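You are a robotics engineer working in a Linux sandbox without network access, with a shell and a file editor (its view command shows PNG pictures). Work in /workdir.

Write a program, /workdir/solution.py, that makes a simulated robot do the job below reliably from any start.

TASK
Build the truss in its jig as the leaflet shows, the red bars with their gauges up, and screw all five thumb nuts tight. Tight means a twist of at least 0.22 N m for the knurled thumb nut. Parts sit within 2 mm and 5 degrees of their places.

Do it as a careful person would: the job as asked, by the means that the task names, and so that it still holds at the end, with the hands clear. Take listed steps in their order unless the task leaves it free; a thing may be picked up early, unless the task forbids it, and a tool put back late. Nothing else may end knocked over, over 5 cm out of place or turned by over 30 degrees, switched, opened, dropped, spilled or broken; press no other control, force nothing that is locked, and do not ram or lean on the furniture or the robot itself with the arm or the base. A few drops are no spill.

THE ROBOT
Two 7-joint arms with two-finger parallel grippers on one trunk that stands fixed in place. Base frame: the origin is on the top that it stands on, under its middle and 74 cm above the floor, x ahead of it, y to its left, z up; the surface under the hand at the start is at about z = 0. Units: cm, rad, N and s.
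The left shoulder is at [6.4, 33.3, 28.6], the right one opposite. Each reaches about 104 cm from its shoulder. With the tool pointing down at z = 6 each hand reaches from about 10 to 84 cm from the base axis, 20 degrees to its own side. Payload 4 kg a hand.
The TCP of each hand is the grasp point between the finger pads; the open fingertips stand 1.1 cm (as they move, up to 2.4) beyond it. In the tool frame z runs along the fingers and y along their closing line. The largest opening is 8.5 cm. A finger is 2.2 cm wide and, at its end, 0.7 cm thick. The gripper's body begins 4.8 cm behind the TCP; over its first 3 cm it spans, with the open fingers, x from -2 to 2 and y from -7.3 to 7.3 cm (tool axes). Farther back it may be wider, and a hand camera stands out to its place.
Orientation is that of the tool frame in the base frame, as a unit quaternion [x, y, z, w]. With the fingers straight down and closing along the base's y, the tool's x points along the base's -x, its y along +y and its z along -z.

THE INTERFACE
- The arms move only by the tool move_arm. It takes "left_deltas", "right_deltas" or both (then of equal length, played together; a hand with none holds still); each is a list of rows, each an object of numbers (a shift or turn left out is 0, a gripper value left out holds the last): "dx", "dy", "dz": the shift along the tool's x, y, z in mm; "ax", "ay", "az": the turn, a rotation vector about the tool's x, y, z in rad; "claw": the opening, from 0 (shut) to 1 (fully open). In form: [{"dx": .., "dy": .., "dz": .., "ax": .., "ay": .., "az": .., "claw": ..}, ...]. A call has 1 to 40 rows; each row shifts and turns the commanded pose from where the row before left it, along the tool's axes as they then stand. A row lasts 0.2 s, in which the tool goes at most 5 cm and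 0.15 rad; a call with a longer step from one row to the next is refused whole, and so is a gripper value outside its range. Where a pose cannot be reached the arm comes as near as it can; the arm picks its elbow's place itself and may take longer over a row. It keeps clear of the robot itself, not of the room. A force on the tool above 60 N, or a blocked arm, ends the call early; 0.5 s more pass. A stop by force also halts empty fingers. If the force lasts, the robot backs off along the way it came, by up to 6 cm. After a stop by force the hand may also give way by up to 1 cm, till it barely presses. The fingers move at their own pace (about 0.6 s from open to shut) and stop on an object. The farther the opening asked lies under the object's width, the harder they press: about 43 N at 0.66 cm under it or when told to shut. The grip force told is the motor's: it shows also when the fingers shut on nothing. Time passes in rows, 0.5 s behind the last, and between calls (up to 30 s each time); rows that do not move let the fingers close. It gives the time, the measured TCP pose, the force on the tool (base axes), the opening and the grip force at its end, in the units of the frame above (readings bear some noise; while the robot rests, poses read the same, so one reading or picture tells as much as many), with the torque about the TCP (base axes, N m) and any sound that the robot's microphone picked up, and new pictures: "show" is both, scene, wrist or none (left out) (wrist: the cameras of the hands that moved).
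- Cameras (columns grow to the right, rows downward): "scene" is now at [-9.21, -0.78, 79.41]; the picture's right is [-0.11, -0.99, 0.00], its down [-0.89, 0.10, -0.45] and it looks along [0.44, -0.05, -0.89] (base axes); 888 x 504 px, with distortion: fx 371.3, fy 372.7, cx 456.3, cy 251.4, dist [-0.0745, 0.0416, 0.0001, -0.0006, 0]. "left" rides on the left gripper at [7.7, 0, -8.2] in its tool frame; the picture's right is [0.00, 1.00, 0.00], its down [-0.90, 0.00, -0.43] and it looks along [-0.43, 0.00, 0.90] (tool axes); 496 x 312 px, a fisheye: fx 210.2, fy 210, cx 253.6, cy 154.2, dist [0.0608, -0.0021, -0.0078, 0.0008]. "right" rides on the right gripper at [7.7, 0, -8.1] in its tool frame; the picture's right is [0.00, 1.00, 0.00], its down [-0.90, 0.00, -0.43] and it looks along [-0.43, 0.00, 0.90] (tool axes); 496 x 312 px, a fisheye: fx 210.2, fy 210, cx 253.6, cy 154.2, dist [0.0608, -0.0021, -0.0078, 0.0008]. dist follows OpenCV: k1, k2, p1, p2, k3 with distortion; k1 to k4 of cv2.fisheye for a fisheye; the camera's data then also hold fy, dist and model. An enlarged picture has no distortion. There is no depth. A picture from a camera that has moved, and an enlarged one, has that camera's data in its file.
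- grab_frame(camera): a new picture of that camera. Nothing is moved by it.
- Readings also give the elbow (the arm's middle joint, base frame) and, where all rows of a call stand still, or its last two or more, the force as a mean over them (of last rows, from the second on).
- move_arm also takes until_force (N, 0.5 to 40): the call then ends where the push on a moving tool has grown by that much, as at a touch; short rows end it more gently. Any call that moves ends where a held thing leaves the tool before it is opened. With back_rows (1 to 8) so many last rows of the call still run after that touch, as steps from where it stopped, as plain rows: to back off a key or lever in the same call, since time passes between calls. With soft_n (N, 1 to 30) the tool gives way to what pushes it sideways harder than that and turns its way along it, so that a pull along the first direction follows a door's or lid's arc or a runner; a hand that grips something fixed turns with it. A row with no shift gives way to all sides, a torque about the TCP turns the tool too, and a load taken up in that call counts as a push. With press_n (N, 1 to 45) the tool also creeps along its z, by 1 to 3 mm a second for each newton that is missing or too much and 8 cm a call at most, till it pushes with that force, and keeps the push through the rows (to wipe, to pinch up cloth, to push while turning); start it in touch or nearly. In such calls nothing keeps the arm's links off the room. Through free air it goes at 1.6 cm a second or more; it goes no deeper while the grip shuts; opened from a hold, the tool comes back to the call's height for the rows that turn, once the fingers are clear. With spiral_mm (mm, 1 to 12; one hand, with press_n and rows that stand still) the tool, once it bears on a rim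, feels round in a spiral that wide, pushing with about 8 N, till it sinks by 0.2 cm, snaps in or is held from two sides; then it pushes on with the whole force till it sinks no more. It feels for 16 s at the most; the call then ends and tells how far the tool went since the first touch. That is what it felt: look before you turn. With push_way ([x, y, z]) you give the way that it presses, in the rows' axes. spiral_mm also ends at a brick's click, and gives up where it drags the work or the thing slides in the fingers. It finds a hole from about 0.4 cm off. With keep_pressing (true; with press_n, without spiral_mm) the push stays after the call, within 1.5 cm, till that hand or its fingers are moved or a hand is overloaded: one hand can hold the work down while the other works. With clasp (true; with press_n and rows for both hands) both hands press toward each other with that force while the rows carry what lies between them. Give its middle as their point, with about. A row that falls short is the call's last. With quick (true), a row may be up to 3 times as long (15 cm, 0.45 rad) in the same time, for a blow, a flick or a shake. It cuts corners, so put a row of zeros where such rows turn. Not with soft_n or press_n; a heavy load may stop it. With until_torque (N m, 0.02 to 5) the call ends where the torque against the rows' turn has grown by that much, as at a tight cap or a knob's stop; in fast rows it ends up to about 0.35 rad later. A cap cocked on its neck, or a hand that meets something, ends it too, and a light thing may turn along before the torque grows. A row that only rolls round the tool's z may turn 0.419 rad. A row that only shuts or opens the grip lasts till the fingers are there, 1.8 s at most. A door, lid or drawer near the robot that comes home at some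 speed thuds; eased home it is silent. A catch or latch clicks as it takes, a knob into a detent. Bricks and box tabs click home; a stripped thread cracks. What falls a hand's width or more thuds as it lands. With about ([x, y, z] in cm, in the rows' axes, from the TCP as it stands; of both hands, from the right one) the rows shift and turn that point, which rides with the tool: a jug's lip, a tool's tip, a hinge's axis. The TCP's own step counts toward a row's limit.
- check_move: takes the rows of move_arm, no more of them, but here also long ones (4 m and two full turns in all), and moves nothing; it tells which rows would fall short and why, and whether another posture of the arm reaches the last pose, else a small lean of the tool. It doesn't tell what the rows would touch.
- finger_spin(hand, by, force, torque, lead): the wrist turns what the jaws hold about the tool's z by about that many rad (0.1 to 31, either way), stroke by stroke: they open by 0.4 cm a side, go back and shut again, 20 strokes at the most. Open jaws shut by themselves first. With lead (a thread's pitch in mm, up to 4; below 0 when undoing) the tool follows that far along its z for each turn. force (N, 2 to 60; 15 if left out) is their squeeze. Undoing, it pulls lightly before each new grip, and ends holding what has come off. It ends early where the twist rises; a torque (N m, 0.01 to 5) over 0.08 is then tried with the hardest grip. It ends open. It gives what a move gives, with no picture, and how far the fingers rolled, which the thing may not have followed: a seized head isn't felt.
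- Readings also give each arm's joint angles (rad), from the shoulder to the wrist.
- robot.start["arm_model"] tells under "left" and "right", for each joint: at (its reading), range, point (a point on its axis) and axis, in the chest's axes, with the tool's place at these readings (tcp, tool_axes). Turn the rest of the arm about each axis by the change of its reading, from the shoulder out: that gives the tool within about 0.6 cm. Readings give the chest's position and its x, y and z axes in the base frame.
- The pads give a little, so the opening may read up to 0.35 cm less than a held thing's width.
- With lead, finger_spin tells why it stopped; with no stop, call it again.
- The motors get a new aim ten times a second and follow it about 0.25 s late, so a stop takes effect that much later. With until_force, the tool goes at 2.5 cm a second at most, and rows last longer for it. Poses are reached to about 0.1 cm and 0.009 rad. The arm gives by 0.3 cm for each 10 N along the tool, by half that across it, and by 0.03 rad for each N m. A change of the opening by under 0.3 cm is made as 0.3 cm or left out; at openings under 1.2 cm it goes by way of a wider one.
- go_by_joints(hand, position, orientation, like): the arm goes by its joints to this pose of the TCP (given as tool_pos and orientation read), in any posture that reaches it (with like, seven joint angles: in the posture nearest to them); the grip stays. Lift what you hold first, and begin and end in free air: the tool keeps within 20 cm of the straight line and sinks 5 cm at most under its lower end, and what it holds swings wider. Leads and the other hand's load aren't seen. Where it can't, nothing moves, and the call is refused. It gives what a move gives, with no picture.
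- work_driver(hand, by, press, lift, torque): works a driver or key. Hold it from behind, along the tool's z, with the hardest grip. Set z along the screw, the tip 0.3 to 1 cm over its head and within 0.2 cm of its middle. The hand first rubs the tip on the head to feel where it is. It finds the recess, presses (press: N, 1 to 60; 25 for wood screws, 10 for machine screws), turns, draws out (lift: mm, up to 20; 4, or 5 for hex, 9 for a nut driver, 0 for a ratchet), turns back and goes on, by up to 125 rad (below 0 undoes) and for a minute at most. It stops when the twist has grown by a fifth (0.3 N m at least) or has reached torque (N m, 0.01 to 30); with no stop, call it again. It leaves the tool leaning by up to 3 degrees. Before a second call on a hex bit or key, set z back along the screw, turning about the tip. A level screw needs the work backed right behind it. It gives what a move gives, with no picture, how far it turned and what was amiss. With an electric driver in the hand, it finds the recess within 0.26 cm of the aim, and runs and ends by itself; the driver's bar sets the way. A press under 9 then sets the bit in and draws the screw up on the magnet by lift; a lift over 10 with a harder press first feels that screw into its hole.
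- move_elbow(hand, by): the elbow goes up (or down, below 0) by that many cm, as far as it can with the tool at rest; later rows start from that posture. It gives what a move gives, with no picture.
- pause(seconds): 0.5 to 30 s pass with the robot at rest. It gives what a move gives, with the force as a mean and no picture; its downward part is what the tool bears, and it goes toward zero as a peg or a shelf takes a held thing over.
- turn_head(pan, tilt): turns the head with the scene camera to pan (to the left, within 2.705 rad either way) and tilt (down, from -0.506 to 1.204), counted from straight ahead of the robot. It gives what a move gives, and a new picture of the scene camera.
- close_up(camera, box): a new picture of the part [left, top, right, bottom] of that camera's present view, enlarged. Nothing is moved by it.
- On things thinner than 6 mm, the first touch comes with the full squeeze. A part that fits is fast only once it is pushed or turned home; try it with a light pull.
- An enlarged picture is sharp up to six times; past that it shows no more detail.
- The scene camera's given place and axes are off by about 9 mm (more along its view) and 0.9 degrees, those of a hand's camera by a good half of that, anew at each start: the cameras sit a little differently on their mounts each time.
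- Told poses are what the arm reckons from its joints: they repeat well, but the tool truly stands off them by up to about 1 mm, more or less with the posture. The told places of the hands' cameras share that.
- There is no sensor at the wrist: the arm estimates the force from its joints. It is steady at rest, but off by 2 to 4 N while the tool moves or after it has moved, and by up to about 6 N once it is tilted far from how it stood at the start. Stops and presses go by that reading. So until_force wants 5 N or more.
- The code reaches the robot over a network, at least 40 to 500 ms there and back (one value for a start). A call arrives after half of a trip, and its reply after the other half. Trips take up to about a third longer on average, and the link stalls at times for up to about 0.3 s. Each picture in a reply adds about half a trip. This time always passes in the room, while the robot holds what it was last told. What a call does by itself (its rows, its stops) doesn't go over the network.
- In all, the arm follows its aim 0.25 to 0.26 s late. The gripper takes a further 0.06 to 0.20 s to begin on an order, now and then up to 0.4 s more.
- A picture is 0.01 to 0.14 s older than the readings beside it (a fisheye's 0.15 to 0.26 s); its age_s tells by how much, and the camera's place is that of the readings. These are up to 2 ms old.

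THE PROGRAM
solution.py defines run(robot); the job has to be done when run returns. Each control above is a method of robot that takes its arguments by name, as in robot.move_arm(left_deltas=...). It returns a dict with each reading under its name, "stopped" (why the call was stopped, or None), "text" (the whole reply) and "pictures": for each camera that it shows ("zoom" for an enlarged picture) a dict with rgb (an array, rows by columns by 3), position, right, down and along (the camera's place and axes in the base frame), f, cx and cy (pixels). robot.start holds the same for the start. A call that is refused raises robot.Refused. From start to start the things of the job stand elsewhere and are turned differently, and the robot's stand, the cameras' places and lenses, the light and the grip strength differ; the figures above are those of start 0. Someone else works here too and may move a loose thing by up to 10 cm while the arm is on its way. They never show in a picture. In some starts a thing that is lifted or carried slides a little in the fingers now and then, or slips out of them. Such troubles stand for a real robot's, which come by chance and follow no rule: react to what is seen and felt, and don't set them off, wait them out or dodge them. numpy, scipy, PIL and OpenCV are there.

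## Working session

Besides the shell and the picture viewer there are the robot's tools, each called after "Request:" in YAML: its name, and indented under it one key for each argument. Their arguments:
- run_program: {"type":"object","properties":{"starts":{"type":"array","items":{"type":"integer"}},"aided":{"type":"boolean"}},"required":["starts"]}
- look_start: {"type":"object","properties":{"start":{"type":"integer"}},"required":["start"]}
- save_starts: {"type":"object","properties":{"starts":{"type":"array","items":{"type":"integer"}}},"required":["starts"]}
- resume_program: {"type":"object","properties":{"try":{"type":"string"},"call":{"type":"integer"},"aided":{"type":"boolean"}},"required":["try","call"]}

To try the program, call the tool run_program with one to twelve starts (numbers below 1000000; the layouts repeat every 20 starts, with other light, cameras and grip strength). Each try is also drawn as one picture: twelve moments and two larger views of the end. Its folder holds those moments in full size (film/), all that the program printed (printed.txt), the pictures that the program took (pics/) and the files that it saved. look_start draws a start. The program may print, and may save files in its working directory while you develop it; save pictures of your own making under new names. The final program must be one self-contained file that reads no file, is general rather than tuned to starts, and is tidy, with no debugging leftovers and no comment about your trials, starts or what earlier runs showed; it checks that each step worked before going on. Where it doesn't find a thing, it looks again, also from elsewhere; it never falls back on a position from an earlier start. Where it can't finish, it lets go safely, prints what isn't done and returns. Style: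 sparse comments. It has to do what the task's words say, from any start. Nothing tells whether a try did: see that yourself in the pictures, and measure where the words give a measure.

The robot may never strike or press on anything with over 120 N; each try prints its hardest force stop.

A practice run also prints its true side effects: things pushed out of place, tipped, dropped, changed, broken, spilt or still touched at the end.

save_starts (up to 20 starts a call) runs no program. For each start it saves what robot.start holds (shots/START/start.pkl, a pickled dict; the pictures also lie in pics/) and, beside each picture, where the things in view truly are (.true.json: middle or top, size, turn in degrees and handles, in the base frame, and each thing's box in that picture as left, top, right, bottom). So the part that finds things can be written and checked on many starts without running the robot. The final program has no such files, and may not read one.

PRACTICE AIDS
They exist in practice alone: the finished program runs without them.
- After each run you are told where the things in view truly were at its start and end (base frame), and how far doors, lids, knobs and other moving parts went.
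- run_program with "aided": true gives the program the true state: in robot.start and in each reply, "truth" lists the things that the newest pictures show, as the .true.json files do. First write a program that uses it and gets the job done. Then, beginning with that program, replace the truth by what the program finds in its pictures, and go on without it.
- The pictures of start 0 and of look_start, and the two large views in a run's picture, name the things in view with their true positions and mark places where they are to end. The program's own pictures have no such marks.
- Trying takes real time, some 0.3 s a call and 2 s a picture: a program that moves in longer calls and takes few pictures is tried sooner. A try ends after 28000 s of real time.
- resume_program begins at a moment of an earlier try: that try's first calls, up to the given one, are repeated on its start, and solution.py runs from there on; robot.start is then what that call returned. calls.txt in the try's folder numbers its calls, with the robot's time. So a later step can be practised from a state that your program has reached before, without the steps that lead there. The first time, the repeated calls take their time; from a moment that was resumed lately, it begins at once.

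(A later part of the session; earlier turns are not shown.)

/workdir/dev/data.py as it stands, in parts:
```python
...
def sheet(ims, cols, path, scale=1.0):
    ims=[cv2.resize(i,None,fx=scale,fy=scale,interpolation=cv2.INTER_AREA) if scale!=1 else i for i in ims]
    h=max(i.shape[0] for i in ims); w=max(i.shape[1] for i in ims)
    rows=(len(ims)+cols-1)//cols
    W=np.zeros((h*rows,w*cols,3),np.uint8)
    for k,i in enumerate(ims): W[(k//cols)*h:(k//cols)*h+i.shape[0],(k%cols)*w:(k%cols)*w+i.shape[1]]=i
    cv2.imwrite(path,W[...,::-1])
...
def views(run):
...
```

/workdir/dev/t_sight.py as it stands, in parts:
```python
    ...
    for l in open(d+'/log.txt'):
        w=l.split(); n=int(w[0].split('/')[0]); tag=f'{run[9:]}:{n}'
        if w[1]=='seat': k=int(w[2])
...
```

Request:
run_program:
  starts: [34,37,41,42,44,46,47,48,49,50]

```text
start 34: the program ran to its end; ended at 997 s after 546 calls; force stops 0; side effects: none; picture: runs/014_start34/film.png
truly, at the start (base frame, cm): truss jig middle [26.5, 13.8, 1.3], turned -87.0 degrees; gusset plate middle [37.6, 49.8, 2.2], turned -86.0 degrees; gusset plate middle [38.1, 41.4, 2.2], turned -86.0 degrees; gusset plate middle [29.1, 49.2, 2.2], turned -86.0 degrees; gusset plate middle [29.7, 40.8, 2.2], turned -86.0 degrees; gusset plate middle [20.6, 48.7, 2.2], turned -86.0 degrees; chord bar middle [37.1, -9.7, 2.1], turned 2.0 degrees; chord bar middle [37.4, -19.9, 2.1], turned 2.0 degrees; chord bar middle [37.7, -26.7, 2.1], turned 2.0 degrees; plain bar middle [37.3, -16.5, 2.1], turned 2.0 degrees; plain bar middle [37.8, -30.1, 2.1], turned 2.0 degrees; gauged bar middle [37.2, -13.1, 2.1], turned 2.0 degrees; gauged bar middle [37.5, -23.3, 2.1], turned 2.0 degrees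; load hanger middle [21.3, 40.3, 1.9], turned -86.0 degrees; knurled thumb nut middle [22.2, -8.8, 1.6], turned 19.0 degrees; knurled thumb nut middle [26.3, -19.0, 1.6], turned -142.0 degrees
truly, at the end (base frame, cm): truss jig middle [26.5, 13.8, 1.3], turned -87.0 degrees; gusset plate middle [33.0, 20.6, 2.8], turned -147.0 degrees; gusset plate middle [22.1, 13.6, 2.8], turned -87.0 degrees; gusset plate middle [22.8, 0.6, 2.8], turned 152.0 degrees; gusset plate middle [21.5, 26.6, 2.8], turned -87.0 degrees; gusset plate middle [33.7, 7.6, 2.8], turned 93.0 degrees; chord bar middle [21.8, 20.2, 2.9], turned 93.0 degrees; chord bar middle [24.0, 3.7, 2.9], turned 78.0 degrees; chord bar middle [22.5, 7.2, 2.9], turned 93.0 degrees; plain bar middle [37.3, -16.5, 2.1], turned 2.0 degrees; plain bar middle [37.8, -30.1, 2.1], turned 2.0 degrees; gauged bar middle [37.2, -13.1, 2.1], turned 2.0 degrees; gauged bar middle [37.5, -23.3, 2.1], turned 2.0 degrees; load hanger middle [21.3, 40.3, 1.9], turned -86.0 degrees; knurled thumb nut middle [22.2, -8.8, 1.6], turned 19.0 degrees; knurled thumb nut middle [26.3, -19.0, 1.6], turned -142.0 degrees
Trying again: the left arm stopped: stopped in row 4 (left hand): the held thing left the tool; the commanded pose is now the measured one.
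Trying again: the right arm stopped: stopped in row 15 (right hand): the held thing left the tool; the commanded pose is now the measured one.
Trying again: the blue bar is not in the fingers as it was.
Trying again: a blue bar is not where it was seen.
Trying again: a blue bar is not where it was seen.
Trying again: a blue bar is not where it was seen.
Trying again: no blue bar is to be found.
Trying again: a blue bar is not where it was seen.
Trying again: a blue bar is not where it was seen.
Trying again: a blue bar is not where it was seen.
Trying again: a blue bar is not where it was seen.
Trying again: a blue bar is not where it was seen.
Trying again: a blue bar is not where it was seen.
Trying again: no blue bar is to be found.
Trying again: a blue bar is not where it was seen.
Trying again: a blue bar is not where it was seen.
Giving up: a blue bar could not be fitted.
Not done: 1 x blue bar not in its place, 2 x white bar not in its place, 2 x red bar not in its place, 1 x load hanger not in its place, 5 x thumb nut not in its place.

start 37: the program ran to its end; ended at 1520 s after 554 calls; force stops 0; side effects: none; picture: runs/014_start37/film.png
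truly, at the start (base frame, cm): truss jig middle [25.8, 5.4, 1.3], turned 4.0 degrees; gusset plate middle [37.4, 45.2, 2.2], turned -86.0 degrees; gusset plate middle [37.9, 36.9, 2.2], turned -86.0 degrees; gusset plate middle [30.2, 47.1, 2.2], turned 42.0 degrees; gusset plate middle [29.4, 36.3, 2.2], turned -86.0 degrees; gusset plate middle [18.0, 46.6, 2.2], turned 39.0 degrees; chord bar middle [37.5, -14.3, 2.1], turned 0.0 degrees; chord bar middle [37.5, -24.5, 2.1], turned 0.0 degrees; chord bar middle [37.5, -31.3, 2.1], turned 0.0 degrees; plain bar middle [37.5, -21.1, 2.1], turned 0.0 degrees; plain bar middle [37.5, -34.7, 2.1], turned 0.0 degrees; gauged bar middle [37.5, -17.7, 2.1], turned 0.0 degrees; gauged bar middle [37.5, -27.9, 2.1], turned 0.0 degrees; load hanger middle [21.1, 35.8, 1.9], turned -86.0 degrees; knurled thumb nut middle [26.5, -16.0, 1.6], turned -90.0 degrees; knurled thumb nut middle [26.5, -24.5, 1.6], turned -90.0 degrees
truly, at the end (base frame, cm): truss jig middle [25.8, 5.4, 1.3], turned 4.0 degrees; gusset plate middle [39.1, 1.9, 2.8], turned -178.0 degrees; gusset plate middle [26.1, 1.0, 2.8], turned -178.0 degrees; gusset plate middle [18.9, 11.8, 2.8], turned 2.0 degrees; gusset plate middle [13.2, 0.1, 2.8], turned -118.0 degrees; gusset plate middle [31.8, 12.7, 2.8], turned 61.0 degrees; chord bar middle [19.7, 0.5, 2.9], turned 4.0 degrees; chord bar middle [32.6, 1.4, 2.9], turned 5.0 degrees; chord bar middle [25.3, 12.2, 2.9], turned 5.0 degrees; plain bar middle [22.5, 6.4, 2.9], turned 124.0 degrees; plain bar middle [35.5, 7.3, 2.9], turned 125.0 degrees; gauged bar middle [16.0, 5.9, 2.9], turned 65.0 degrees; gauged bar middle [29.0, 6.8, 2.9], turned 65.0 degrees; load hanger middle [26.3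, -2.3, 2.9], turned 3.0 degrees; knurled thumb nut middle [13.2, 0.1, 4.0], turned -64.0 degrees; knurled thumb nut middle [39.1, 1.9, 4.0], turned -55.0 degrees
The truss is built and its five nuts are tight.

start 41: the program ran to its end; ended at 1628 s after 527 calls; force stops 0; side effects: none; picture: runs/014_start41/film.png
truly, at the start (base frame, cm): truss jig middle [29.9, 10.8, 1.3], turned 19.0 degrees; gusset plate middle [43.7, 48.3, 2.2], turned -92.0 degrees; gusset plate middle [43.2, 37.4, 2.2], turned 87.0 degrees; gusset plate middle [36.4, 51.9, 2.2], turned -15.0 degrees; gusset plate middle [35.0, 42.8, 2.2], turned 26.0 degrees; gusset plate middle [24.4, 49.7, 2.2], turned -114.0 degrees; chord bar middle [42.5, -9.3, 2.1], turned 0.0 degrees; chord bar middle [42.5, -19.5, 2.1], turned 0.0 degrees; chord bar middle [42.5, -26.3, 2.1], turned 0.0 degrees; plain bar middle [42.5, -16.1, 2.1], turned 0.0 degrees; plain bar middle [42.5, -29.7, 2.1], turned 0.0 degrees; gauged bar middle [42.5, -12.7, 2.1], turned 0.0 degrees; gauged bar middle [42.5, -22.9, 2.1], turned 0.0 degrees; load hanger middle [26.6, 40.5, 1.9], turned -92.0 degrees; knurled thumb nut middle [31.1, -16.5, 1.6], turned 36.0 degrees; knurled thumb nut middle [29.9, -25.4, 1.6], turned -69.0 degrees
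truly, at the end (base frame, cm): truss jig middle [29.9, 10.8, 1.3], turned 19.0 degrees; gusset plate middle [43.6, 10.9, 2.8], turned -163.0 degrees; gusset plate middle [19.1, 2.4, 2.8], turned 17.0 degrees; gusset plate middle [33.8, 19.4, 2.8], turned -103.0 degrees; gusset plate middle [31.3, 6.6, 2.8], turned -43.0 degrees; gusset plate middle [21.5, 15.1, 2.8], turned -163.0 degrees; chord bar middle [25.2, 4.5, 2.9], turned 20.0 degrees; chord bar middle [37.5, 8.7, 2.9], turned 20.0 degrees; chord bar middle [27.6, 17.3, 2.9], turned 20.0 degrees; plain bar middle [26.4, 10.9, 2.9], turned 140.0 degrees; plain bar middle [38.7, 15.1, 2.9], turned 140.0 degrees; gauged bar middle [20.3, 8.7, 2.9], turned 80.0 degrees; gauged bar middle [32.6, 13.0, 2.9], turned 80.0 degrees; load hanger middle [32.3, 3.5, 2.9], turned 18.0 degrees; knurled thumb nut middle [19.0, 2.4, 4.0], turned 24.0 degrees; knurled thumb nut middle [43.6, 10.9, 4.0], turned -20.0 degrees
The truss is built and its five nuts are tight.

start 42: the program ran to its end; ended at 1632 s after 630 calls; force stops 0; side effects: none; picture: runs/014_start42/film.png
truly, at the start (base frame, cm): truss jig middle [31.0, 8.5, 1.3], turned -90.0 degrees; gusset plate middle [37.9, 44.7, 2.2], turned -85.0 degrees; gusset plate middle [38.7, 36.3, 2.2], turned -85.0 degrees; gusset plate middle [29.4, 43.9, 2.2], turned -85.0 degrees; gusset plate middle [30.2, 35.5, 2.2], turned -85.0 degrees; gusset plate middle [20.6, 44.6, 2.2], turned 139.0 degrees; chord bar middle [37.6, -15.9, 2.1], turned 0.0 degrees; chord bar middle [37.6, -26.1, 2.1], turned 0.0 degrees; chord bar middle [37.5, -32.9, 2.1], turned 0.0 degrees; plain bar middle [37.6, -22.7, 2.1], turned 0.0 degrees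; plain bar middle [37.5, -36.3, 2.1], turned 0.0 degrees; gauged bar middle [37.6, -19.3, 2.1], turned 0.0 degrees; gauged bar middle [37.5, -29.5, 2.1], turned 0.0 degrees; load hanger middle [21.9, 34.7, 1.9], turned -85.0 degrees; knurled thumb nut middle [26.3, -14.3, 1.6], turned -177.0 degrees; knurled thumb nut middle [26.6, -26.0, 1.6], turned -90.0 degrees
truly, at the end (base frame, cm): truss jig middle [31.0, 8.5, 1.3], turned -90.0 degrees; gusset plate middle [37.9, 15.0, 2.8], turned -153.0 degrees; gusset plate middle [26.6, 8.5, 2.8], turned -152.0 degrees; gusset plate middle [26.6, -4.5, 2.8], turned 148.0 degrees; gusset plate middle [26.6, 21.5, 2.8], turned -152.0 degrees; gusset plate middle [37.9, 2.0, 2.8], turned -33.0 degrees; chord bar middle [26.6, 15.0, 2.9], turned 91.0 degrees; chord bar middle [26.6, 2.0, 2.9], turned 91.0 degrees; chord bar middle [37.9, 8.5, 2.9], turned 91.0 degrees; plain bar middle [32.3, 11.8, 2.9], turned 31.0 degrees; plain bar middle [32.3, -1.3, 2.9], turned 31.0 degrees; gauged bar middle [32.3, 18.2, 2.9], turned 151.0 degrees; gauged bar middle [32.2, 5.2, 2.9], turned -29.0 degrees; load hanger middle [23.4, 8.6, 2.9], turned -91.0 degrees; knurled thumb nut middle [26.6, 21.5, 4.0], turned -137.0 degrees; knurled thumb nut middle [26.6, -4.5, 4.0], turned -85.0 degrees
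Trying again: the gusset plate does not go in.
The truss is built and its five nuts are tight.

start 44: the program ran to its end; ended at 1499 s after 549 calls; force stops 0; side effects: none; picture: runs/014_start44/film.png
truly, at the start (base frame, cm): truss jig middle [31.0, 8.5, 1.3], turned -90.0 degrees; gusset plate middle [37.8, 41.4, 2.2], turned -87.0 degrees; gusset plate middle [38.2, 33.0, 2.2], turned -87.0 degrees; gusset plate middle [29.3, 40.9, 2.2], turned -87.0 degrees; gusset plate middle [29.8, 32.6, 2.2], turned -87.0 degrees; gusset plate middle [21.4, 43.3, 2.2], turned 50.0 degrees; chord bar middle [37.5, -14.3, 2.1], turned 0.0 degrees; chord bar middle [37.5, -24.5, 2.1], turned 0.0 degrees; chord bar middle [37.5, -31.3, 2.1], turned 0.0 degrees; plain bar middle [37.5, -21.1, 2.1], turned 0.0 degrees; plain bar middle [37.5, -34.7, 2.1], turned 0.0 degrees; gauged bar middle [37.5, -17.7, 2.1], turned 0.0 degrees; gauged bar middle [37.5, -27.9, 2.1], turned 0.0 degrees; load hanger middle [21.4, 32.1, 1.9], turned -87.0 degrees; knurled thumb nut middle [24.5, -16.2, 1.6], turned -13.0 degrees; knurled thumb nut middle [26.5, -24.5, 1.6], turned -90.0 degrees
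truly, at the end (base frame, cm): truss jig middle [31.0, 8.5, 1.3], turned -90.0 degrees; gusset plate middle [37.9, 15.0, 2.8], turned -152.0 degrees; gusset plate middle [26.6, 8.5, 2.8], turned -92.0 degrees; gusset plate middle [26.6, -4.5, 2.8], turned -92.0 degrees; gusset plate middle [26.6, 21.5, 2.8], turned -92.0 degrees; gusset plate middle [37.9, 2.0, 2.8], turned -153.0 degrees; chord bar middle [26.6, 15.0, 2.9], turned 91.0 degrees; chord bar middle [26.6, 2.0, 2.9], turned 91.0 degrees; chord bar middle [37.8, 8.5, 2.9], turned 91.0 degrees; plain bar middle [32.2, 11.7, 2.9], turned 31.0 degrees; plain bar middle [32.2, -1.3, 2.9], turned 31.0 degrees; gauged bar middle [32.2, 18.3, 2.9], turned 150.0 degrees; gauged bar middle [32.2, 5.2, 2.9], turned -29.0 degrees; load hanger middle [23.4, 8.5, 2.9], turned -90.0 degrees; knurled thumb nut middle [26.6, 21.5, 4.0], turned 53.0 degrees; knurled thumb nut middle [26.6, -4.5, 4.0], turned -61.0 degrees
The truss is built and its five nuts are tight.

start 46: the program ran to its end; ended at 1516 s after 541 calls; force stops 0; side effects: none; picture: runs/014_start46/film.png
truly, at the start (base frame, cm): truss jig middle [27.5, 9.7, 1.3], turned 162.0 degrees; gusset plate middle [37.2, 41.6, 2.2], turned 65.0 degrees; gusset plate middle [38.5, 34.3, 2.2], turned -90.0 degrees; gusset plate middle [29.2, 46.3, 2.2], turned -124.0 degrees; gusset plate middle [28.9, 31.4, 2.2], turned -80.0 degrees; gusset plate middle [21.5, 42.7, 2.2], turned -90.0 degrees; chord bar middle [37.5, -14.3, 2.1], turned 0.0 degrees; chord bar middle [37.5, -24.5, 2.1], turned 0.0 degrees; chord bar middle [37.5, -31.3, 2.1], turned 0.0 degrees; plain bar middle [37.5, -21.1, 2.1], turned 0.0 degrees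; plain bar middle [37.5, -34.7, 2.1], turned 0.0 degrees; gauged bar middle [37.5, -17.7, 2.1], turned 0.0 degrees; gauged bar middle [37.5, -27.9, 2.1], turned 0.0 degrees; load hanger middle [21.7, 34.3, 1.9], turned -90.0 degrees; knurled thumb nut middle [24.5, -12.7, 1.6], turned 115.0 degrees; knurled thumb nut middle [26.5, -24.5, 1.6], turned -90.0 degrees
truly, at the end (base frame, cm): truss jig middle [27.5, 9.7, 1.3], turned 162.0 degrees; gusset plate middle [16.4, 17.8, 2.8], turned -140.0 degrees; gusset plate middle [28.8, 13.9, 2.8], turned -140.0 degrees; gusset plate middle [19.2, 5.1, 2.8], turned 100.0 degrees; gusset plate middle [41.2, 9.9, 2.8], turned -80.0 degrees; gusset plate middle [31.6, 1.2, 2.8], turned -140.0 degrees; chord bar middle [35.0, 11.9, 2.9], turned -17.0 degrees; chord bar middle [22.6, 15.8, 2.9], turned -17.0 degrees; chord bar middle [25.5, 3.1, 2.9], turned -17.0 degrees; plain bar middle [30.2, 7.5, 2.9], turned 103.0 degrees; plain bar middle [17.8, 11.4, 2.9], turned 103.0 degrees; gauged bar middle [36.4, 5.6, 2.9], turned 43.0 degrees; gauged bar middle [24.0, 9.5, 2.9], turned 43.0 degrees; load hanger middle [29.8, 17.0, 2.9], turned 163.0 degrees; knurled thumb nut middle [41.2, 9.9, 4.0], turned 82.0 degrees; knurled thumb nut middle [31.6, 1.2, 4.0], turned -70.0 degrees
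Trying again: the fingers did not close on a thumb nut.
The truss is built and its five nuts are tight.

start 47: the program ran to its end; ended at 702 s after 463 calls; force stops 0; side effects: none; picture: runs/014_start47/film.png
truly, at the start (base frame, cm): truss jig middle [31.0, 8.5, 1.3], turned -90.0 degrees; gusset plate middle [37.8, 46.1, 2.2], turned -69.0 degrees; gusset plate middle [37.4, 30.9, 2.2], turned -26.0 degrees; gusset plate middle [29.9, 43.3, 2.2], turned -89.0 degrees; gusset plate middle [30.1, 34.9, 2.2], turned -89.0 degrees; gusset plate middle [18.1, 46.9, 2.2], turned -75.0 degrees; chord bar middle [38.1, -15.4, 2.1], turned -3.0 degrees; chord bar middle [37.6, -25.6, 2.1], turned -3.0 degrees; chord bar middle [37.3, -32.4, 2.1], turned -3.0 degrees; plain bar middle [37.8, -22.2, 2.1], turned -3.0 degrees; plain bar middle [37.2, -35.8, 2.1], turned -3.0 degrees; gauged bar middle [38.0, -18.8, 2.1], turned -3.0 degrees; gauged bar middle [37.5, -29.0, 2.1], turned -3.0 degrees; load hanger middle [21.7, 34.7, 1.9], turned -89.0 degrees; knurled thumb nut middle [25.3, -14.8, 1.6], turned 178.0 degrees; knurled thumb nut middle [23.4, -28.5, 1.6], turned -179.0 degrees
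truly, at the end (base frame, cm): truss jig middle [31.0, 8.5, 1.3], turned -90.0 degrees; gusset plate middle [37.9, 15.0, 2.8], turned -90.0 degrees; gusset plate middle [26.6, 21.5, 2.8], turned -149.0 degrees; gusset plate middle [26.6, -4.5, 2.8], turned 150.0 degrees; gusset plate middle [26.6, 8.5, 2.8], turned 90.0 degrees; gusset plate middle [37.9, 2.0, 2.8], turned 90.0 degrees; chord bar middle [26.7, 15.0, 2.9], turned 90.0 degrees; chord bar middle [26.7, 2.0, 2.9], turned 90.0 degrees; chord bar middle [37.3, 2.7, 3.3], turned 80.0 degrees; plain bar middle [37.8, -22.2, 2.1], turned -3.0 degrees; plain bar middle [37.2, -35.8, 2.1], turned -3.0 degrees; gauged bar middle [38.0, -18.8, 2.1], turned -3.0 degrees; gauged bar middle [37.5, -29.0, 2.1], turned -3.0 degrees; load hanger middle [21.7, 34.7, 1.9], turned -89.0 degrees; knurled thumb nut middle [25.3, -14.8, 1.6], turned 178.0 degrees; knurled thumb nut middle [23.4, -28.5, 1.6], turned -179.0 degrees
Trying again: the left arm stopped: stopped in row 13 (left hand): the held thing left the tool; the commanded pose is now the measured one.
Trying again: the right arm stopped: stopped in row 18 (right hand): the held thing left the tool; the commanded pose is now the measured one.
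Trying again: a blue bar is not where it was seen.
Trying again: a blue bar is not where it was seen.
Trying again: a blue bar is not where it was seen.
Trying again: a blue bar is not where it was seen.
Trying again: no blue bar is to be found.
Trying again: a blue bar is not where it was seen.
Trying again: a blue bar is not where it was seen.
Trying again: no blue bar is to be found.
Trying again: the fingers met something beside a blue bar.
Trying again: a blue bar is not where it was seen.
Trying again: a blue bar is not where it was seen.
Giving up: a blue bar could not be fitted.
Not done: 1 x blue bar not in its place, 2 x white bar not in its place, 2 x red bar not in its place, 1 x load hanger not in its place, 5 x thumb nut not in its place.

start 48: the program ran to its end; ended at 1704 s after 527 calls; force stops 0; side effects: none; picture: runs/014_start48/film.png
truly, at the start (base frame, cm): truss jig middle [31.0, 8.5, 1.3], turned -90.0 degrees; gusset plate middle [38.5, 42.7, 2.2], turned -90.0 degrees; gusset plate middle [38.1, 32.2, 2.2], turned -29.0 degrees; gusset plate middle [30.0, 42.7, 2.2], turned -90.0 degrees; gusset plate middle [29.0, 35.4, 2.2], turned -41.0 degrees; gusset plate middle [21.5, 42.7, 2.2], turned -90.0 degrees; chord bar middle [37.6, -14.3, 2.1], turned 0.0 degrees; chord bar middle [37.5, -24.5, 2.1], turned 0.0 degrees; chord bar middle [37.5, -31.3, 2.1], turned 0.0 degrees; plain bar middle [37.5, -21.1, 2.1], turned 0.0 degrees; plain bar middle [37.5, -34.7, 2.1], turned 0.0 degrees; gauged bar middle [37.6, -17.7, 2.1], turned 0.0 degrees; gauged bar middle [37.5, -27.9, 2.1], turned 0.0 degrees; load hanger middle [21.7, 34.3, 1.9], turned -90.0 degrees; knurled thumb nut middle [26.6, -16.0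, 1.6], turned -90.0 degrees; knurled thumb nut middle [27.0, -26.9, 1.6], turned 46.0 degrees
truly, at the end (base frame, cm): truss jig middle [31.0, 8.5, 1.3], turned -90.0 degrees; gusset plate middle [37.9, 2.0, 2.8], turned -153.0 degrees; gusset plate middle [26.6, 8.5, 2.8], turned -92.0 degrees; gusset plate middle [26.6, -4.5, 2.8], turned 148.0 degrees; gusset plate middle [26.6, 21.5, 2.8], turned -92.0 degrees; gusset plate middle [37.9, 15.0, 2.8], turned -32.0 degrees; chord bar middle [26.6, 15.0, 2.9], turned 90.0 degrees; chord bar middle [26.6, 2.0, 2.9], turned 91.0 degrees; chord bar middle [37.8, 8.5, 2.9], turned 91.0 degrees; plain bar middle [32.2, 11.8, 2.9], turned 30.0 degrees; plain bar middle [32.2, -1.3, 2.9], turned 31.0 degrees; gauged bar middle [32.2, 18.2, 2.9], turned 151.0 degrees; gauged bar middle [32.2, 5.2, 2.9], turned -29.0 degrees; load hanger middle [23.3, 8.5, 2.9], turned -90.0 degrees; knurled thumb nut middle [26.6, 21.5, 4.0], turned -50.0 degrees; knurled thumb nut middle [26.6, -4.5, 4.0], turned 50.0 degrees
Trying again: the fingers did not close on a gusset plate.
The truss is built and its five nuts are tight.

start 49: the program ran to its end; ended at 1712 s after 583 calls; force stops 0; side effects: none; picture: runs/014_start49/film.png
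truly, at the start (base frame, cm): truss jig middle [30.9, 5.7, 1.3], turned 172.0 degrees; gusset plate middle [43.4, 39.9, 2.2], turned -87.0 degrees; gusset plate middle [43.8, 31.6, 2.2], turned -87.0 degrees; gusset plate middle [33.8, 40.3, 2.2], turned 166.0 degrees; gusset plate middle [35.3, 31.2, 2.2], turned -87.0 degrees; gusset plate middle [23.1, 41.0, 2.2], turned 48.0 degrees; chord bar middle [42.5, -19.3, 2.1], turned 0.0 degrees; chord bar middle [42.5, -29.5, 2.1], turned 0.0 degrees; chord bar middle [42.5, -36.3, 2.1], turned 0.0 degrees; plain bar middle [42.5, -26.1, 2.1], turned 0.0 degrees; plain bar middle [42.5, -39.7, 2.1], turned 0.0 degrees; gauged bar middle [42.5, -22.7, 2.1], turned 0.0 degrees; gauged bar middle [42.5, -32.9, 2.1], turned 0.0 degrees; load hanger middle [27.0, 30.8, 1.9], turned -87.0 degrees; knurled thumb nut middle [31.9, -19.4, 1.6], turned 50.0 degrees; knurled thumb nut middle [31.5, -29.5, 1.6], turned -90.0 degrees
truly, at the end (base frame, cm): truss jig middle [30.9, 5.7, 1.3], turned 172.0 degrees; gusset plate middle [36.3, -2.0, 2.8], turned 169.0 degrees; gusset plate middle [31.5, 10.0, 2.8], turned -131.0 degrees; gusset plate middle [18.7, 11.9, 2.8], turned 49.0 degrees; gusset plate middle [44.4, 8.2, 2.8], turned -70.0 degrees; gusset plate middle [23.5, -0.2, 2.8], turned 49.0 degrees; chord bar middle [38.0, 9.1, 2.9], turned -8.0 degrees; chord bar middle [25.1, 11.0, 2.9], turned -8.0 degrees; chord bar middle [29.9, -1.1, 2.9], turned -8.0 degrees; plain bar middle [33.9, 4.0, 2.9], turned 112.0 degrees; plain bar middle [21.1, 5.9, 2.9], turned 112.0 degrees; gauged bar middle [40.4, 3.1, 2.9], turned 52.0 degrees; gauged bar middle [27.5, 4.9, 2.9], turned 52.0 degrees; load hanger middle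 [32.1, 13.2, 2.9], turned 171.0 degrees; knurled thumb nut middle [44.4, 8.2, 4.0], turned 87.0 degrees; knurled thumb nut middle [18.7, 11.9, 4.0], turned -6.0 degrees
The truss is built and its five nuts are tight.

start 50: the program ran to its end; ended at 2007 s after 898 calls; force stops 0; side effects: none; picture: runs/014_start50/film.png
truly, at the start (base frame, cm): truss jig middle [29.0, 10.9, 1.3], turned 8.0 degrees; gusset plate middle [38.5, 42.7, 2.2], turned -90.0 degrees; gusset plate middle [36.3, 29.0, 1.9], turned -2.0 degrees; gusset plate middle [30.1, 43.6, 2.2], turned -36.0 degrees; gusset plate middle [30.0, 34.3, 2.2], turned -90.0 degrees; gusset plate middle [21.5, 42.7, 2.2], turned -90.0 degrees; chord bar middle [37.5, -14.3, 2.1], turned 0.0 degrees; chord bar middle [37.5, -24.5, 2.1], turned 0.0 degrees; chord bar middle [37.5, -31.3, 2.1], turned 0.0 degrees; plain bar middle [37.5, -21.1, 2.1], turned 0.0 degrees; plain bar middle [37.5, -34.7, 2.1], turned 0.0 degrees; gauged bar middle [37.5, -17.7, 2.1], turned 0.0 degrees; gauged bar middle [37.5, -27.9, 2.1], turned 0.0 degrees; load hanger middle [21.7, 34.3, 1.9], turned -90.0 degrees; knurled thumb nut middle [26.5, -16.0, 1.6], turned -90.0 degrees; knurled thumb nut middle [26.5, -24.5, 1.6], turned -90.0 degrees
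truly, at the end (base frame, cm): truss jig middle [29.0, 10.9, 1.3], turned 8.0 degrees; gusset plate middle [34.5, 18.6, 2.8], turned -172.0 degrees; gusset plate middle [16.7, 4.7, 2.8], turned 6.0 degrees; gusset plate middle [42.5, 8.3, 2.8], turned -115.0 degrees; gusset plate middle [29.6, 6.5, 2.8], turned -174.0 degrees; gusset plate middle [21.6, 16.8, 2.8], turned -115.0 degrees; chord bar middle [23.2, 5.7, 2.9], turned 9.0 degrees; chord bar middle [36.0, 7.4, 2.9], turned 9.0 degrees; chord bar middle [28.1, 17.6, 2.9], turned 8.0 degrees; plain bar middle [25.6, 11.7, 2.9], turned 129.0 degrees; plain bar middle [38.5, 13.5, 2.9], turned 128.0 degrees; gauged bar middle [19.2, 10.8, 2.9], turned 69.0 degrees; gauged bar middle [32.1, 12.5, 2.9], turned 68.0 degrees; load hanger middle [30.0, 3.3, 2.9], turned 8.0 degrees; knurled thumb nut middle [16.7, 4.7, 4.0], turned -48.0 degrees; knurled thumb nut middle [29.6, 6.5, 4.0], turned -51.0 degrees
Trying again: the left arm stopped: stopped in row 5 (left hand): the held thing left the tool; the commanded pose is now the measured one.
Trying again: a thumb nut is not where it was seen.
Trying again: a thumb nut is not where it was seen.
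Trying again: a thumb nut is not where it was seen.
Trying again: a thumb nut is not where it was seen.
Trying again: the fingers met something beside a thumb nut.
Trying again: no thumb nut is to be found.
Trying again: a thumb nut is not where it was seen.
Trying again: a thumb nut is not where it was seen.
Trying again: no thumb nut is to be found.
Trying again: a thumb nut is not where it was seen.
Trying again: a thumb nut is not where it was seen.
Giving up: a thumb nut could not be fitted.
Not done: 1 x thumb nut not in its place.
```

```bash
cd /workdir; for s in 34 47 50; do echo == $s; grep -n -m2 -A16 "TROUBLE the .* arm stopped" runs/014_start$s/log.txt | tail -17 | cut -c1-150; done
```

```text
== 34
113:197/347 TROUBLE the right arm stopped: stopped in row 15 (right hand): the held thing left the tool; the commanded pose is now the measured one
114-203/351    jig 0.98 0.29 [0.006 0.034 0.005] [ 0.006 -0.004 -0.   ]
115-203/351    plate 1 0.86 0.78 [-0.019  0.018  0.001] 0.004
116-203/351    plate 2 0.69 0.65 [-0.049 -0.053 -0.001] 0.004
117-203/351    sight 0.24 1.0 0.11 0.01 [-0.051  0.084 -0.006] 0.007 free 0.21 0.14 of 6
118-207/363    jig 0.96 0.26 [-0.003 -0.102  0.021] [ 0.006  0.004 -0.001]
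119-207/363    plate 1 1.0 0.69 [-0.028  0.021  0.001] 0.001
120-207/363    plate 2 0.62 0.86 [-0.037 -0.026  0.   ] -0.004
121-207/363    sight 0.22 1.0 0.17 0.0 [-0.099  0.086 -0.   ] 0.007 free 0.25 0.04 of 6
122-210/370    jig 1.0 0.24 [-0.017 -0.052  0.002] [ 0.007 -0.003  0.   ]
123-210/370    plate 1 1.0 0.75 [-0.026  0.022  0.   ] 0.007
124-210/370    plate 2 0.64 0.69 [-0.027 -0.037 -0.001] 0.003
125-210/370    sight 0.18 1.0 0.11 0.01 [-0.03  -0.071  0.005] 0.007 free 0.22 0.07 of 6
126-213/375   found blue bar [ 37.796 -26.869   1.452] 0.01 1.0
127-213/375   found blue bar [24.023  4.013  2.377] 0.08 0.96
128-213/375 seat 6 blue bar
129-213/375   options 33 [(2.81, 'right', 0.25), (3.22, 'left', 0.25), (3.56, 'right', 0.34)]
== 47
128:210/306 TROUBLE the right arm stopped: stopped in row 18 (right hand): the held thing left the tool; the commanded pose is now the measured one
129-216/310    jig 1.0 0.25 [-0.006  0.037  0.027] [-0.004 -0.003 -0.001]
130-216/310    plate 3 1.0 0.83 [-0.047  0.01   0.001] 0.006
131-216/310    plate 4 1.0 0.69 [-0.03   0.052 -0.001] -0.003
132-216/310    sight 0.28 1.0 0.76 0.13 [ 0.18  -0.12  -0.082] 0.008 free 0.28 0.13 of 7
133-220/320    jig 1.0 0.18 [-0.032 -0.047  0.104] [-0.002 -0.     0.005]
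134-220/320    plate 3 0.96 0.85 [-0.06   0.001  0.002] 0.002
135-220/320    plate 4 1.0 0.69 [-0.016  0.039 -0.   ] -0.005
136-220/320    sight 0.21 1.0 0.22 0.01 [-0.046  0.037  0.004] 0.002 free 0.26 0.23 of 7
137-223/327    jig 1.0 0.22 [-0.028  0.031  0.062] [-0.003 -0.001  0.004]
138-223/327    plate 3 1.0 0.66 [-0.034  0.008  0.002] -0.002
139-223/327    plate 4 0.67 0.86 [-0.007  0.038  0.001] -0.002
140-223/327    sight 0.25 1.0 0.35 0.0 [ 0.007  0.145 -0.002] 0.003 free 0.26 0.09 of 7
141-226/332   found blue bar [37.312  2.629  1.948] 0.03 0.96
142-226/332 seat 7 blue bar
143-226/332   options 51 [(4.07, 'right', 0.0), (4.19, 'left', 0.0), (4.68, 'left', 0.0)]
144-230/341 TROUBLE a blue bar is not where it was seen
== 50
373:505/1446 TROUBLE the left arm stopped: stopped in row 5 (left hand): the held thing left the tool; the commanded pose is now the measured one
374-511/1454 seat 17 thumb nut
375-531/1481   found thumb nut [ 28.434 -35.624   0.505] 0.61 0.73
376-531/1481   options 54 [(1.23, 'left', 0.0), (1.38, 'left', 0.0), (2.48, 'left', 0.17)]
377-536/1493 TROUBLE a thumb nut is not where it was seen
378-539/1501 seat 17 thumb nut
379-559/1529   found thumb nut [ 28.655 -35.468   0.814] 0.68 0.72
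380-559/1529   options 50 [(1.37, 'left', 0.0), (1.47, 'left', 0.0), (2.58, 'left', 0.17)]
381-564/1541 TROUBLE a thumb nut is not where it was seen
382-567/1549 seat 17 thumb nut
383-590/1579   found thumb nut [ 28.492 -34.014   1.306] 0.45 0.84
384-590/1579   options 105 [(1.72, 'right', 0.0), (1.94, 'right', 0.0), (2.04, 'right', 0.0)]
385-594/1583    look 0.75 [ 28.584 -34.03    1.405] [ 0.092 -0.016  0.099] [-0.034  0.317  0.   ] 0.708
386-594/1583   options 32 [(3.55, 'right', 0.51), (3.59, 'right', 0.42), (3.63, 'right', 0.34)]
387-598/1586    look 0.79 [ 29.135 -34.442   1.915] [ 0.551 -0.413  0.51 ] [-0.076 -0.466 -0.   ] 0.263
388-598/1586   options 124 [(1.04, 'right', 0.0), (1.16, 'right', 0.0), (1.2, 'right', 0.0)]
389-602/1589 TROUBLE a thumb nut is not where it was seen
```

```bash
cd /workdir/dev && export OMP_NUM_THREADS=1 && cat >> data.py <<'E'
def pics(items, cols=3, width=440, path='/workdir/v/a.png'):
    ims=[]
    for run,n in items:
        V=views(run); n=min(V,key=lambda m:abs(m-n)); im=cv2.imread(V[n]['file'])[...,::-1]
        im=np.ascontiguousarray(cv2.resize(im,None,fx=width/im.shape[1],fy=width/im.shape[1],interpolation=cv2.INTER_AREA))
        cv2.putText(im,f'{run[9:]}:{n}',(4,14),0,0.5,(255,0,255),1); ims.append(im)
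    sheet(ims,cols,path)
E
python3 -c "
from data import *
pics([('014_start34',200),('014_start34',216),('014_start47',213),('014_start47',229),('014_start50',508),('014_start50',594)])
"; sed -n 130,175p ../runs/014_start34/log.txt | cut -c1-170
```

```text
217/386    look 0.85 [24.04   3.926  2.373] [ 0.017 -0.087 -0.003] [ 0.009  0.145 -0.021] 0.07
220/392   grip right 0.6 20.6 [ 0.001  0.012 -0.017] [-0.5, -0.3, 1.4] [0.888, 0.88, -0.48, 1.59, 0.452, 1.122, -0.122]
223/395    hold 0.38 0.55 [-0.014  0.022 -0.056] [ 0.    -0.001  0.011] gap 0.57 free 0.35 0.023
223/395 TROUBLE the blue bar is not in the fingers as it was
236/409    jig 0.99 0.28 [0.019 0.065 0.   ] [ 0.007 -0.004  0.   ]
236/409    plate 1 0.9 0.74 [-0.023  0.02   0.001] 0.007
236/409    plate 2 0.93 0.7 [ 0.023 -0.     0.001] 0.011
236/409    sight 0.16 1.0 0.37 0.0 [ 0.053 -0.106 -0.   ] 0.008 free 0.24 0.16 of 6
236/409   straighten [1.129, -0.511, 1.435, 1.829, 0.504, 1.414, -0.602]
242/426    jig 0.99 0.26 [-0.031 -0.062  0.022] [ 0.006  0.004 -0.002]
242/426    plate 1 1.0 0.69 [-0.025  0.021  0.001] 0.0
242/426    plate 2 0.96 0.86 [0.017 0.038 0.001] -0.003
242/426    sight 0.24 1.0 0.08 0.01 [ 0.006 -0.024 -0.009] 0.006 free 0.25 0.08 of 6
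245/433    jig 1.0 0.25 [-0.041 -0.015  0.016] [ 0.005 -0.004  0.001]
245/433    plate 1 0.86 0.75 [-0.027  0.021  0.001] 0.005
245/433    plate 2 0.76 0.66 [0.025 0.023 0.001] 0.001
245/433    sight 0.2 1.0 0.2 0.01 [-0.127  0.05  -0.007] 0.007 free 0.2 0.17 of 6
247/438   found blue bar [24.2    3.646  1.497] 0.12 0.92
248/438   found blue bar [ 37.795 -26.866   1.459] 0.01 1.0
248/438 seat 6 blue bar
248/438   options 28 [(4.13, 'left', 0.0), (4.39, 'right', 0.0), (4.78, 'right', 0.09)]
248/438   straighten [1.091, -0.215, 1.726, 1.833, 0.218, 1.285, -0.23]
254/454 TROUBLE a blue bar is not where it was seen
256/461   found blue bar [24.202  3.648  1.489] 0.12 0.92
257/461   found blue bar [ 37.782 -26.863   1.473] 0.01 1.0
257/461 seat 6 blue bar
257/461   options 17 [(0.33, 'right', 0.0), (0.89, 'right', 0.09), (1.17, 'right', 0.17)]
260/468    look 0.99 [ 37.721 -26.652   1.728] [-0.062  0.211  0.255] [-0.002  0.009 -0.001] 0.005
260/468    level [ 37.734 -26.654   1.763]
263/473   grip right 0.87 21.4 [0.025 0.027 0.022] [1.1, 0.9, 0.4] [0.091, 0.557, -0.134, 2.248, 0.211, 0.349, -0.372]
266/478    hold 0.88 0.78 [-0.142  0.036 -0.068] [0.    0.001 0.003] gap 0.87 free 0.86 0.01
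266/478    jig 0.99 0.24 [ 0.028  0.078 -0.015] [ 0.008 -0.002  0.001]
266/478    plate 1 0.88 0.89 [-0.008  0.018  0.002] 0.003
266/478    plate 2 0.0 0.0 [-0. -0.  0.] 0.0
267/482    pre [-0.008  0.021  0.894] [-0.001 -0.004 -0.001]
268/485    low [ 0.032 -0.049  0.034] [-0.002  0.    -0.001] [-0.4, -3.8, 16.0] [0.841, 0.738, -0.517, 1.873, 0.576, 0.681, -0.089]
268/485    height 0.03
274/490    jig 0.99 0.28 [0.006 0.056 0.   ] [ 0.006 -0.004  0.   ]
274/490    plate 1 0.9 0.74 [-0.019  0.017  0.001] 0.008
274/490    plate 2 0.79 0.7 [-0.018 -0.029 -0.001] 0.004
274/490    sight 1.0 1.0 0.09 0.01 [ 0.059  0.036 -0.006] 0.007 free 1.0 0.29 of 6
274/490 seat 7 blue bar
274/490   options 35 [(4.12, 'right', 0.0), (4.18, 'left', 0.0), (4.52, 'right', 0.09)]
278/493 TROUBLE a blue bar is not where it was seen
281/501 seat 7 blue bar
301/539   found blue bar [22.023  5.487  1.649] 0.11 0.85
```

View /workdir/v/a.png

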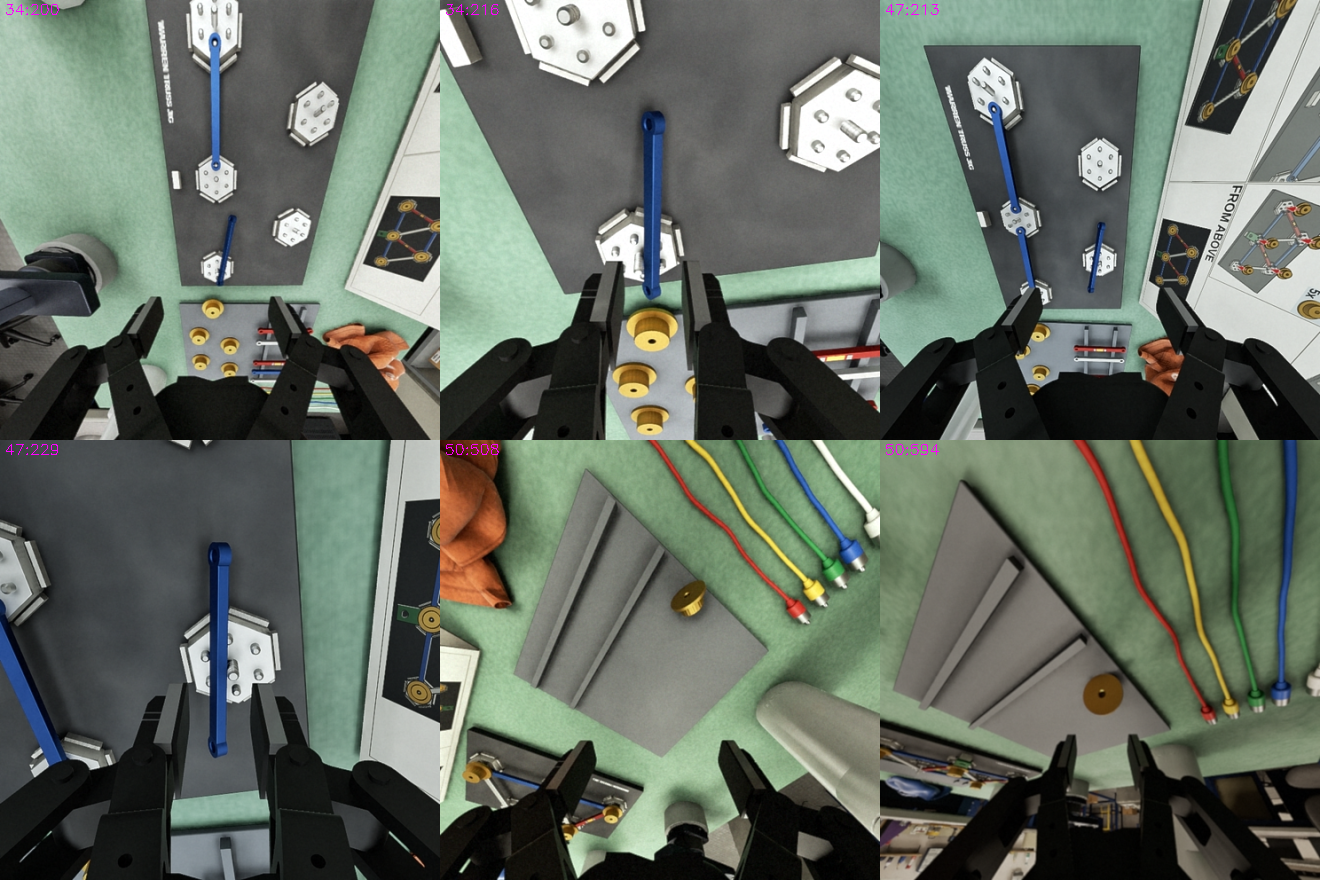

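```bash
cd /workdir && grep -B34 "does not go in" runs/014_start42/log.txt | grep -E "look|grip|hold|low|height|jig" | cut -c1-150; for s in 46 48; do grep -B5 -A12 "did not close" runs/014_start$s/log.txt | grep -E "look|grip|TROUB" | cut -c1-130; done; grep -h " spin " runs/014_start{37,48}/log.txt | cut -c1-170 | sed 's/the twist at the wrist rose to the torque asked for/TIGHT/' | head -12; grep -c "not seated" runs/014*/log.txt | tr '\n' ' '
```

```text
127/196    look 1.0 [20.686 44.56   0.858] [ 0.037 -0.004  0.026] [-0.01  -0.015 -0.012] 0.007
130/200   grip left 4.4 36.1 [-0.01  -0.022  0.039] [-0.6, -0.2, -1.4] [-0.154, 0.583, 0.56, 2.456, -0.483, 0.473, 0.801]
133/207    hold 0.93 0.68 [ 0.052 -0.041 -0.122] [ 0.001 -0.001 -0.001] gap 4.4 free 0.93 -0.002
133/207    jig 0.91 0.19 [0.032 0.049 0.02 ] [-0.001  0.002  0.003]
135/213    low [0.021 0.014 0.41 ] [-0.004 -0.006 -0.004] [-4.4, 3.5, 18.7] [0.981, 0.681, 0.035, 1.902, 0.438, 0.586, 1.29]
136/213    hold 0.89 0.67 [ 0.189  0.004 -0.33 ] [-0.    -0.004  0.01 ] gap 4.4 free 0.98 -0.046
136/213    height 0.69
140/216    hold 0.84 0.67 [-0.014 -0.011 -0.013] [ 0.    -0.001 -0.003] gap 4.4 free 0.93 -0.028
140/216    jig 0.93 0.2 [ 0.017 -0.015  0.015] [-0.003  0.001  0.006]
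142/222    low [ 0.093 -0.026  0.762] [-0.    -0.002 -0.005] [0.7, 3.6, 1.1] [0.965, 0.679, 0.031, 1.897, 0.422, 0.585, 1.307]
142/222    height 0.76
146/225    hold 0.82 0.67 [ 0.019 -0.003 -0.035] [-0.    -0.001  0.001] gap 4.4 free 0.91 -0.035
146/225    jig 0.97 0.21 [ 0.034 -0.004  0.017] [-0.003  0.002  0.004]
148/231    low [-0.003 -0.039  0.809] [ 0.005 -0.006 -0.007] [0.8, 1.3, -0.5] [0.963, 0.677, 0.023, 1.904, 0.442, 0.581, 1.281]
148/231    height 0.81
152/234    hold 0.91 0.67 [-0.247  0.007  0.304] [ 0.001 -0.033 -0.002] gap 4.4 free 0.91 -0.033
152/234    jig 0.94 0.21 [-0.007 -0.016  0.015] [-0.003  0.003  0.001]
154/240    low [-0.042 -0.11   0.467] [ 0.005  0.003 -0.001] [-1.9, 1.6, 2.8] [0.902, 0.675, -0.031, 1.895, 0.428, 0.588, 1.325]
154/240    height 0.47
158/243    hold 0.84 0.67 [ 0.118 -0.    -0.206] [ 0.002 -0.002 -0.007] gap 4.4 free 0.93 -0.026
158/243    jig 0.83 0.2 [-0.009 -0.083 -0.015] [-0.001  0.002 -0.001]
160/249    low [ 0.025 -0.052  0.709] [ 0.01  -0.004 -0.005] [0.9, 2.0, 2.2] [0.894, 0.675, -0.044, 1.899, 0.449, 0.586, 1.311]
160/249    height 0.71
385/844    look 1.0 [ 20.065 -22.992   0.9  ] [-0.002  0.011  0.029] [ 0.011 -0.007 -0.   ] 0.006
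388/848   grip left 1.85 0.0 [ 0.035 -0.047  0.008] [-0.8, -2.7, -0.5] [1.044, 0.925, -0.485, 1.447, 0.511, 0.805, -0.12]
388/848 TROUBLE the fingers did not close on a thumb nut
396/864    look 1.0 [ 19.703 -17.689   0.903] [ 0.053  0.026 -0.018] [ 0.017 -0.     0.   ] 0.005
399/868   grip left 2.64 37.6 [ 0.096 -0.024  0.022] [0.4, -1.5, 1.4] [1.079, 0.82, -0.389, 1.651, 0.497, 0.682, -0.681]
47/108    look 1.0 [38.028 32.194  0.77 ] [ 0.185  0.161 -0.393] [0.008 0.003 0.002] 0.005
50/114   grip left 3.51 0.1 [-0.001 -0.014 -0.019] [0.5, 0.2, 0.9] [0.311, 0.595, 0.508, 2.279, -0.845, 0.49, -0.674]
50/114 TROUBLE the fingers did not close on a gusset plate
58/127    look 1.0 [28.945 35.422  0.836] [ 0.109  0.122 -0.175] [ 0.     0.003 -0.004] 0.007
61/133   grip left 4.41 43.6 [-0.09  -0.016 -0.039] [-0.4, 1.3, 0.8] [0.145, 0.511, 0.365, 2.478, -0.63, 0.318, 0.461]
353/563    spin right None 15.708 6 [-0.088  0.074 -0.032] roll 0.5 -2.64 [1.747, 0.522, 0.536, 2.208, -0.546, 0.531, -2.08]
362/637    spin right None 15.708 6 [-0.084  0.006 -0.086] roll 0.5 -2.64 [1.737, 0.531, 0.518, 2.203, -0.531, 0.529, -2.094]
371/667    spin right TIGHT 3.578 3 [-0.042 -0.013 -0.004] roll 0.5 3.03 [1.89, 0.588, 0.742, 2.208, -0.719, 0.607, -2.515]
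398/779    spin left None 15.708 6 [-0.019  0.163 -0.009] roll 1.5 -1.64 [0.567, 0.637, -0.627, 2.051, 0.63, 0.644, 1.033]
407/853    spin left None 15.708 6 [ 0.044  0.094 -0.264] roll 1.5 -1.65 [0.543, 0.67, -0.667, 2.04, 0.674, 0.67, 1.004]
416/884    spin left TIGHT 4.119 3 [-0.002  0.081 -0.028] roll 1.5 -1.7 [0.508, 0.688, -0.723, 2.046, 0.733, 0.684, 0.997]
442/986    spin left None 15.708 6 [-0.056  0.132 -0.22 ] roll 1.5 -1.64 [0.368, 0.752, -0.606, 1.792, 0.595, 0.789, 1.117]
451/1060    spin left None 15.708 6 [-0.031  0.065 -0.161] roll 1.5 -1.63 [0.379, 0.747, -0.583, 1.801, 0.583, 0.764, 1.117]
460/1091    spin left TIGHT 3.211 3 [-0.028  0.091 -0.102] roll 1.5 -2.03 [0.298, 0.803, -0.723, 1.787, 0.7, 0.833, 1.422]
486/1196    spin left None 15.708 6 [-0.024  0.089 -0.267] roll 1.5 -1.65 [0.449, 0.504, -0.745, 2.456, 0.88, 0.436, 0.717]
495/1270    spin left None 15.708 6 [ 0.006  0.106 -0.192] roll 1.5 -1.65 [0.457, 0.513, -0.738, 2.447, 0.862, 0.447, 0.73]
504/1300    spin left TIGHT 3.683 3 [ 0.002  0.085 -0.084] roll 1.5 -1.26 [0.513, 0.499, -0.674, 2.45, 0.838, 0.421, 0.372]
runs/014_start34/log.txt:0 runs/014_start37/log.txt:0 runs/014_start41/log.txt:0 runs/014_start42/log.txt:0 runs/014_start44/log.txt:0 runs/014_start46/log.txt:0 runs/014_start47/log.txt:0 runs/014_start48/log.txt:0 runs/014_start49/log.txt:1 runs/014_start50/log.txt:0 
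```

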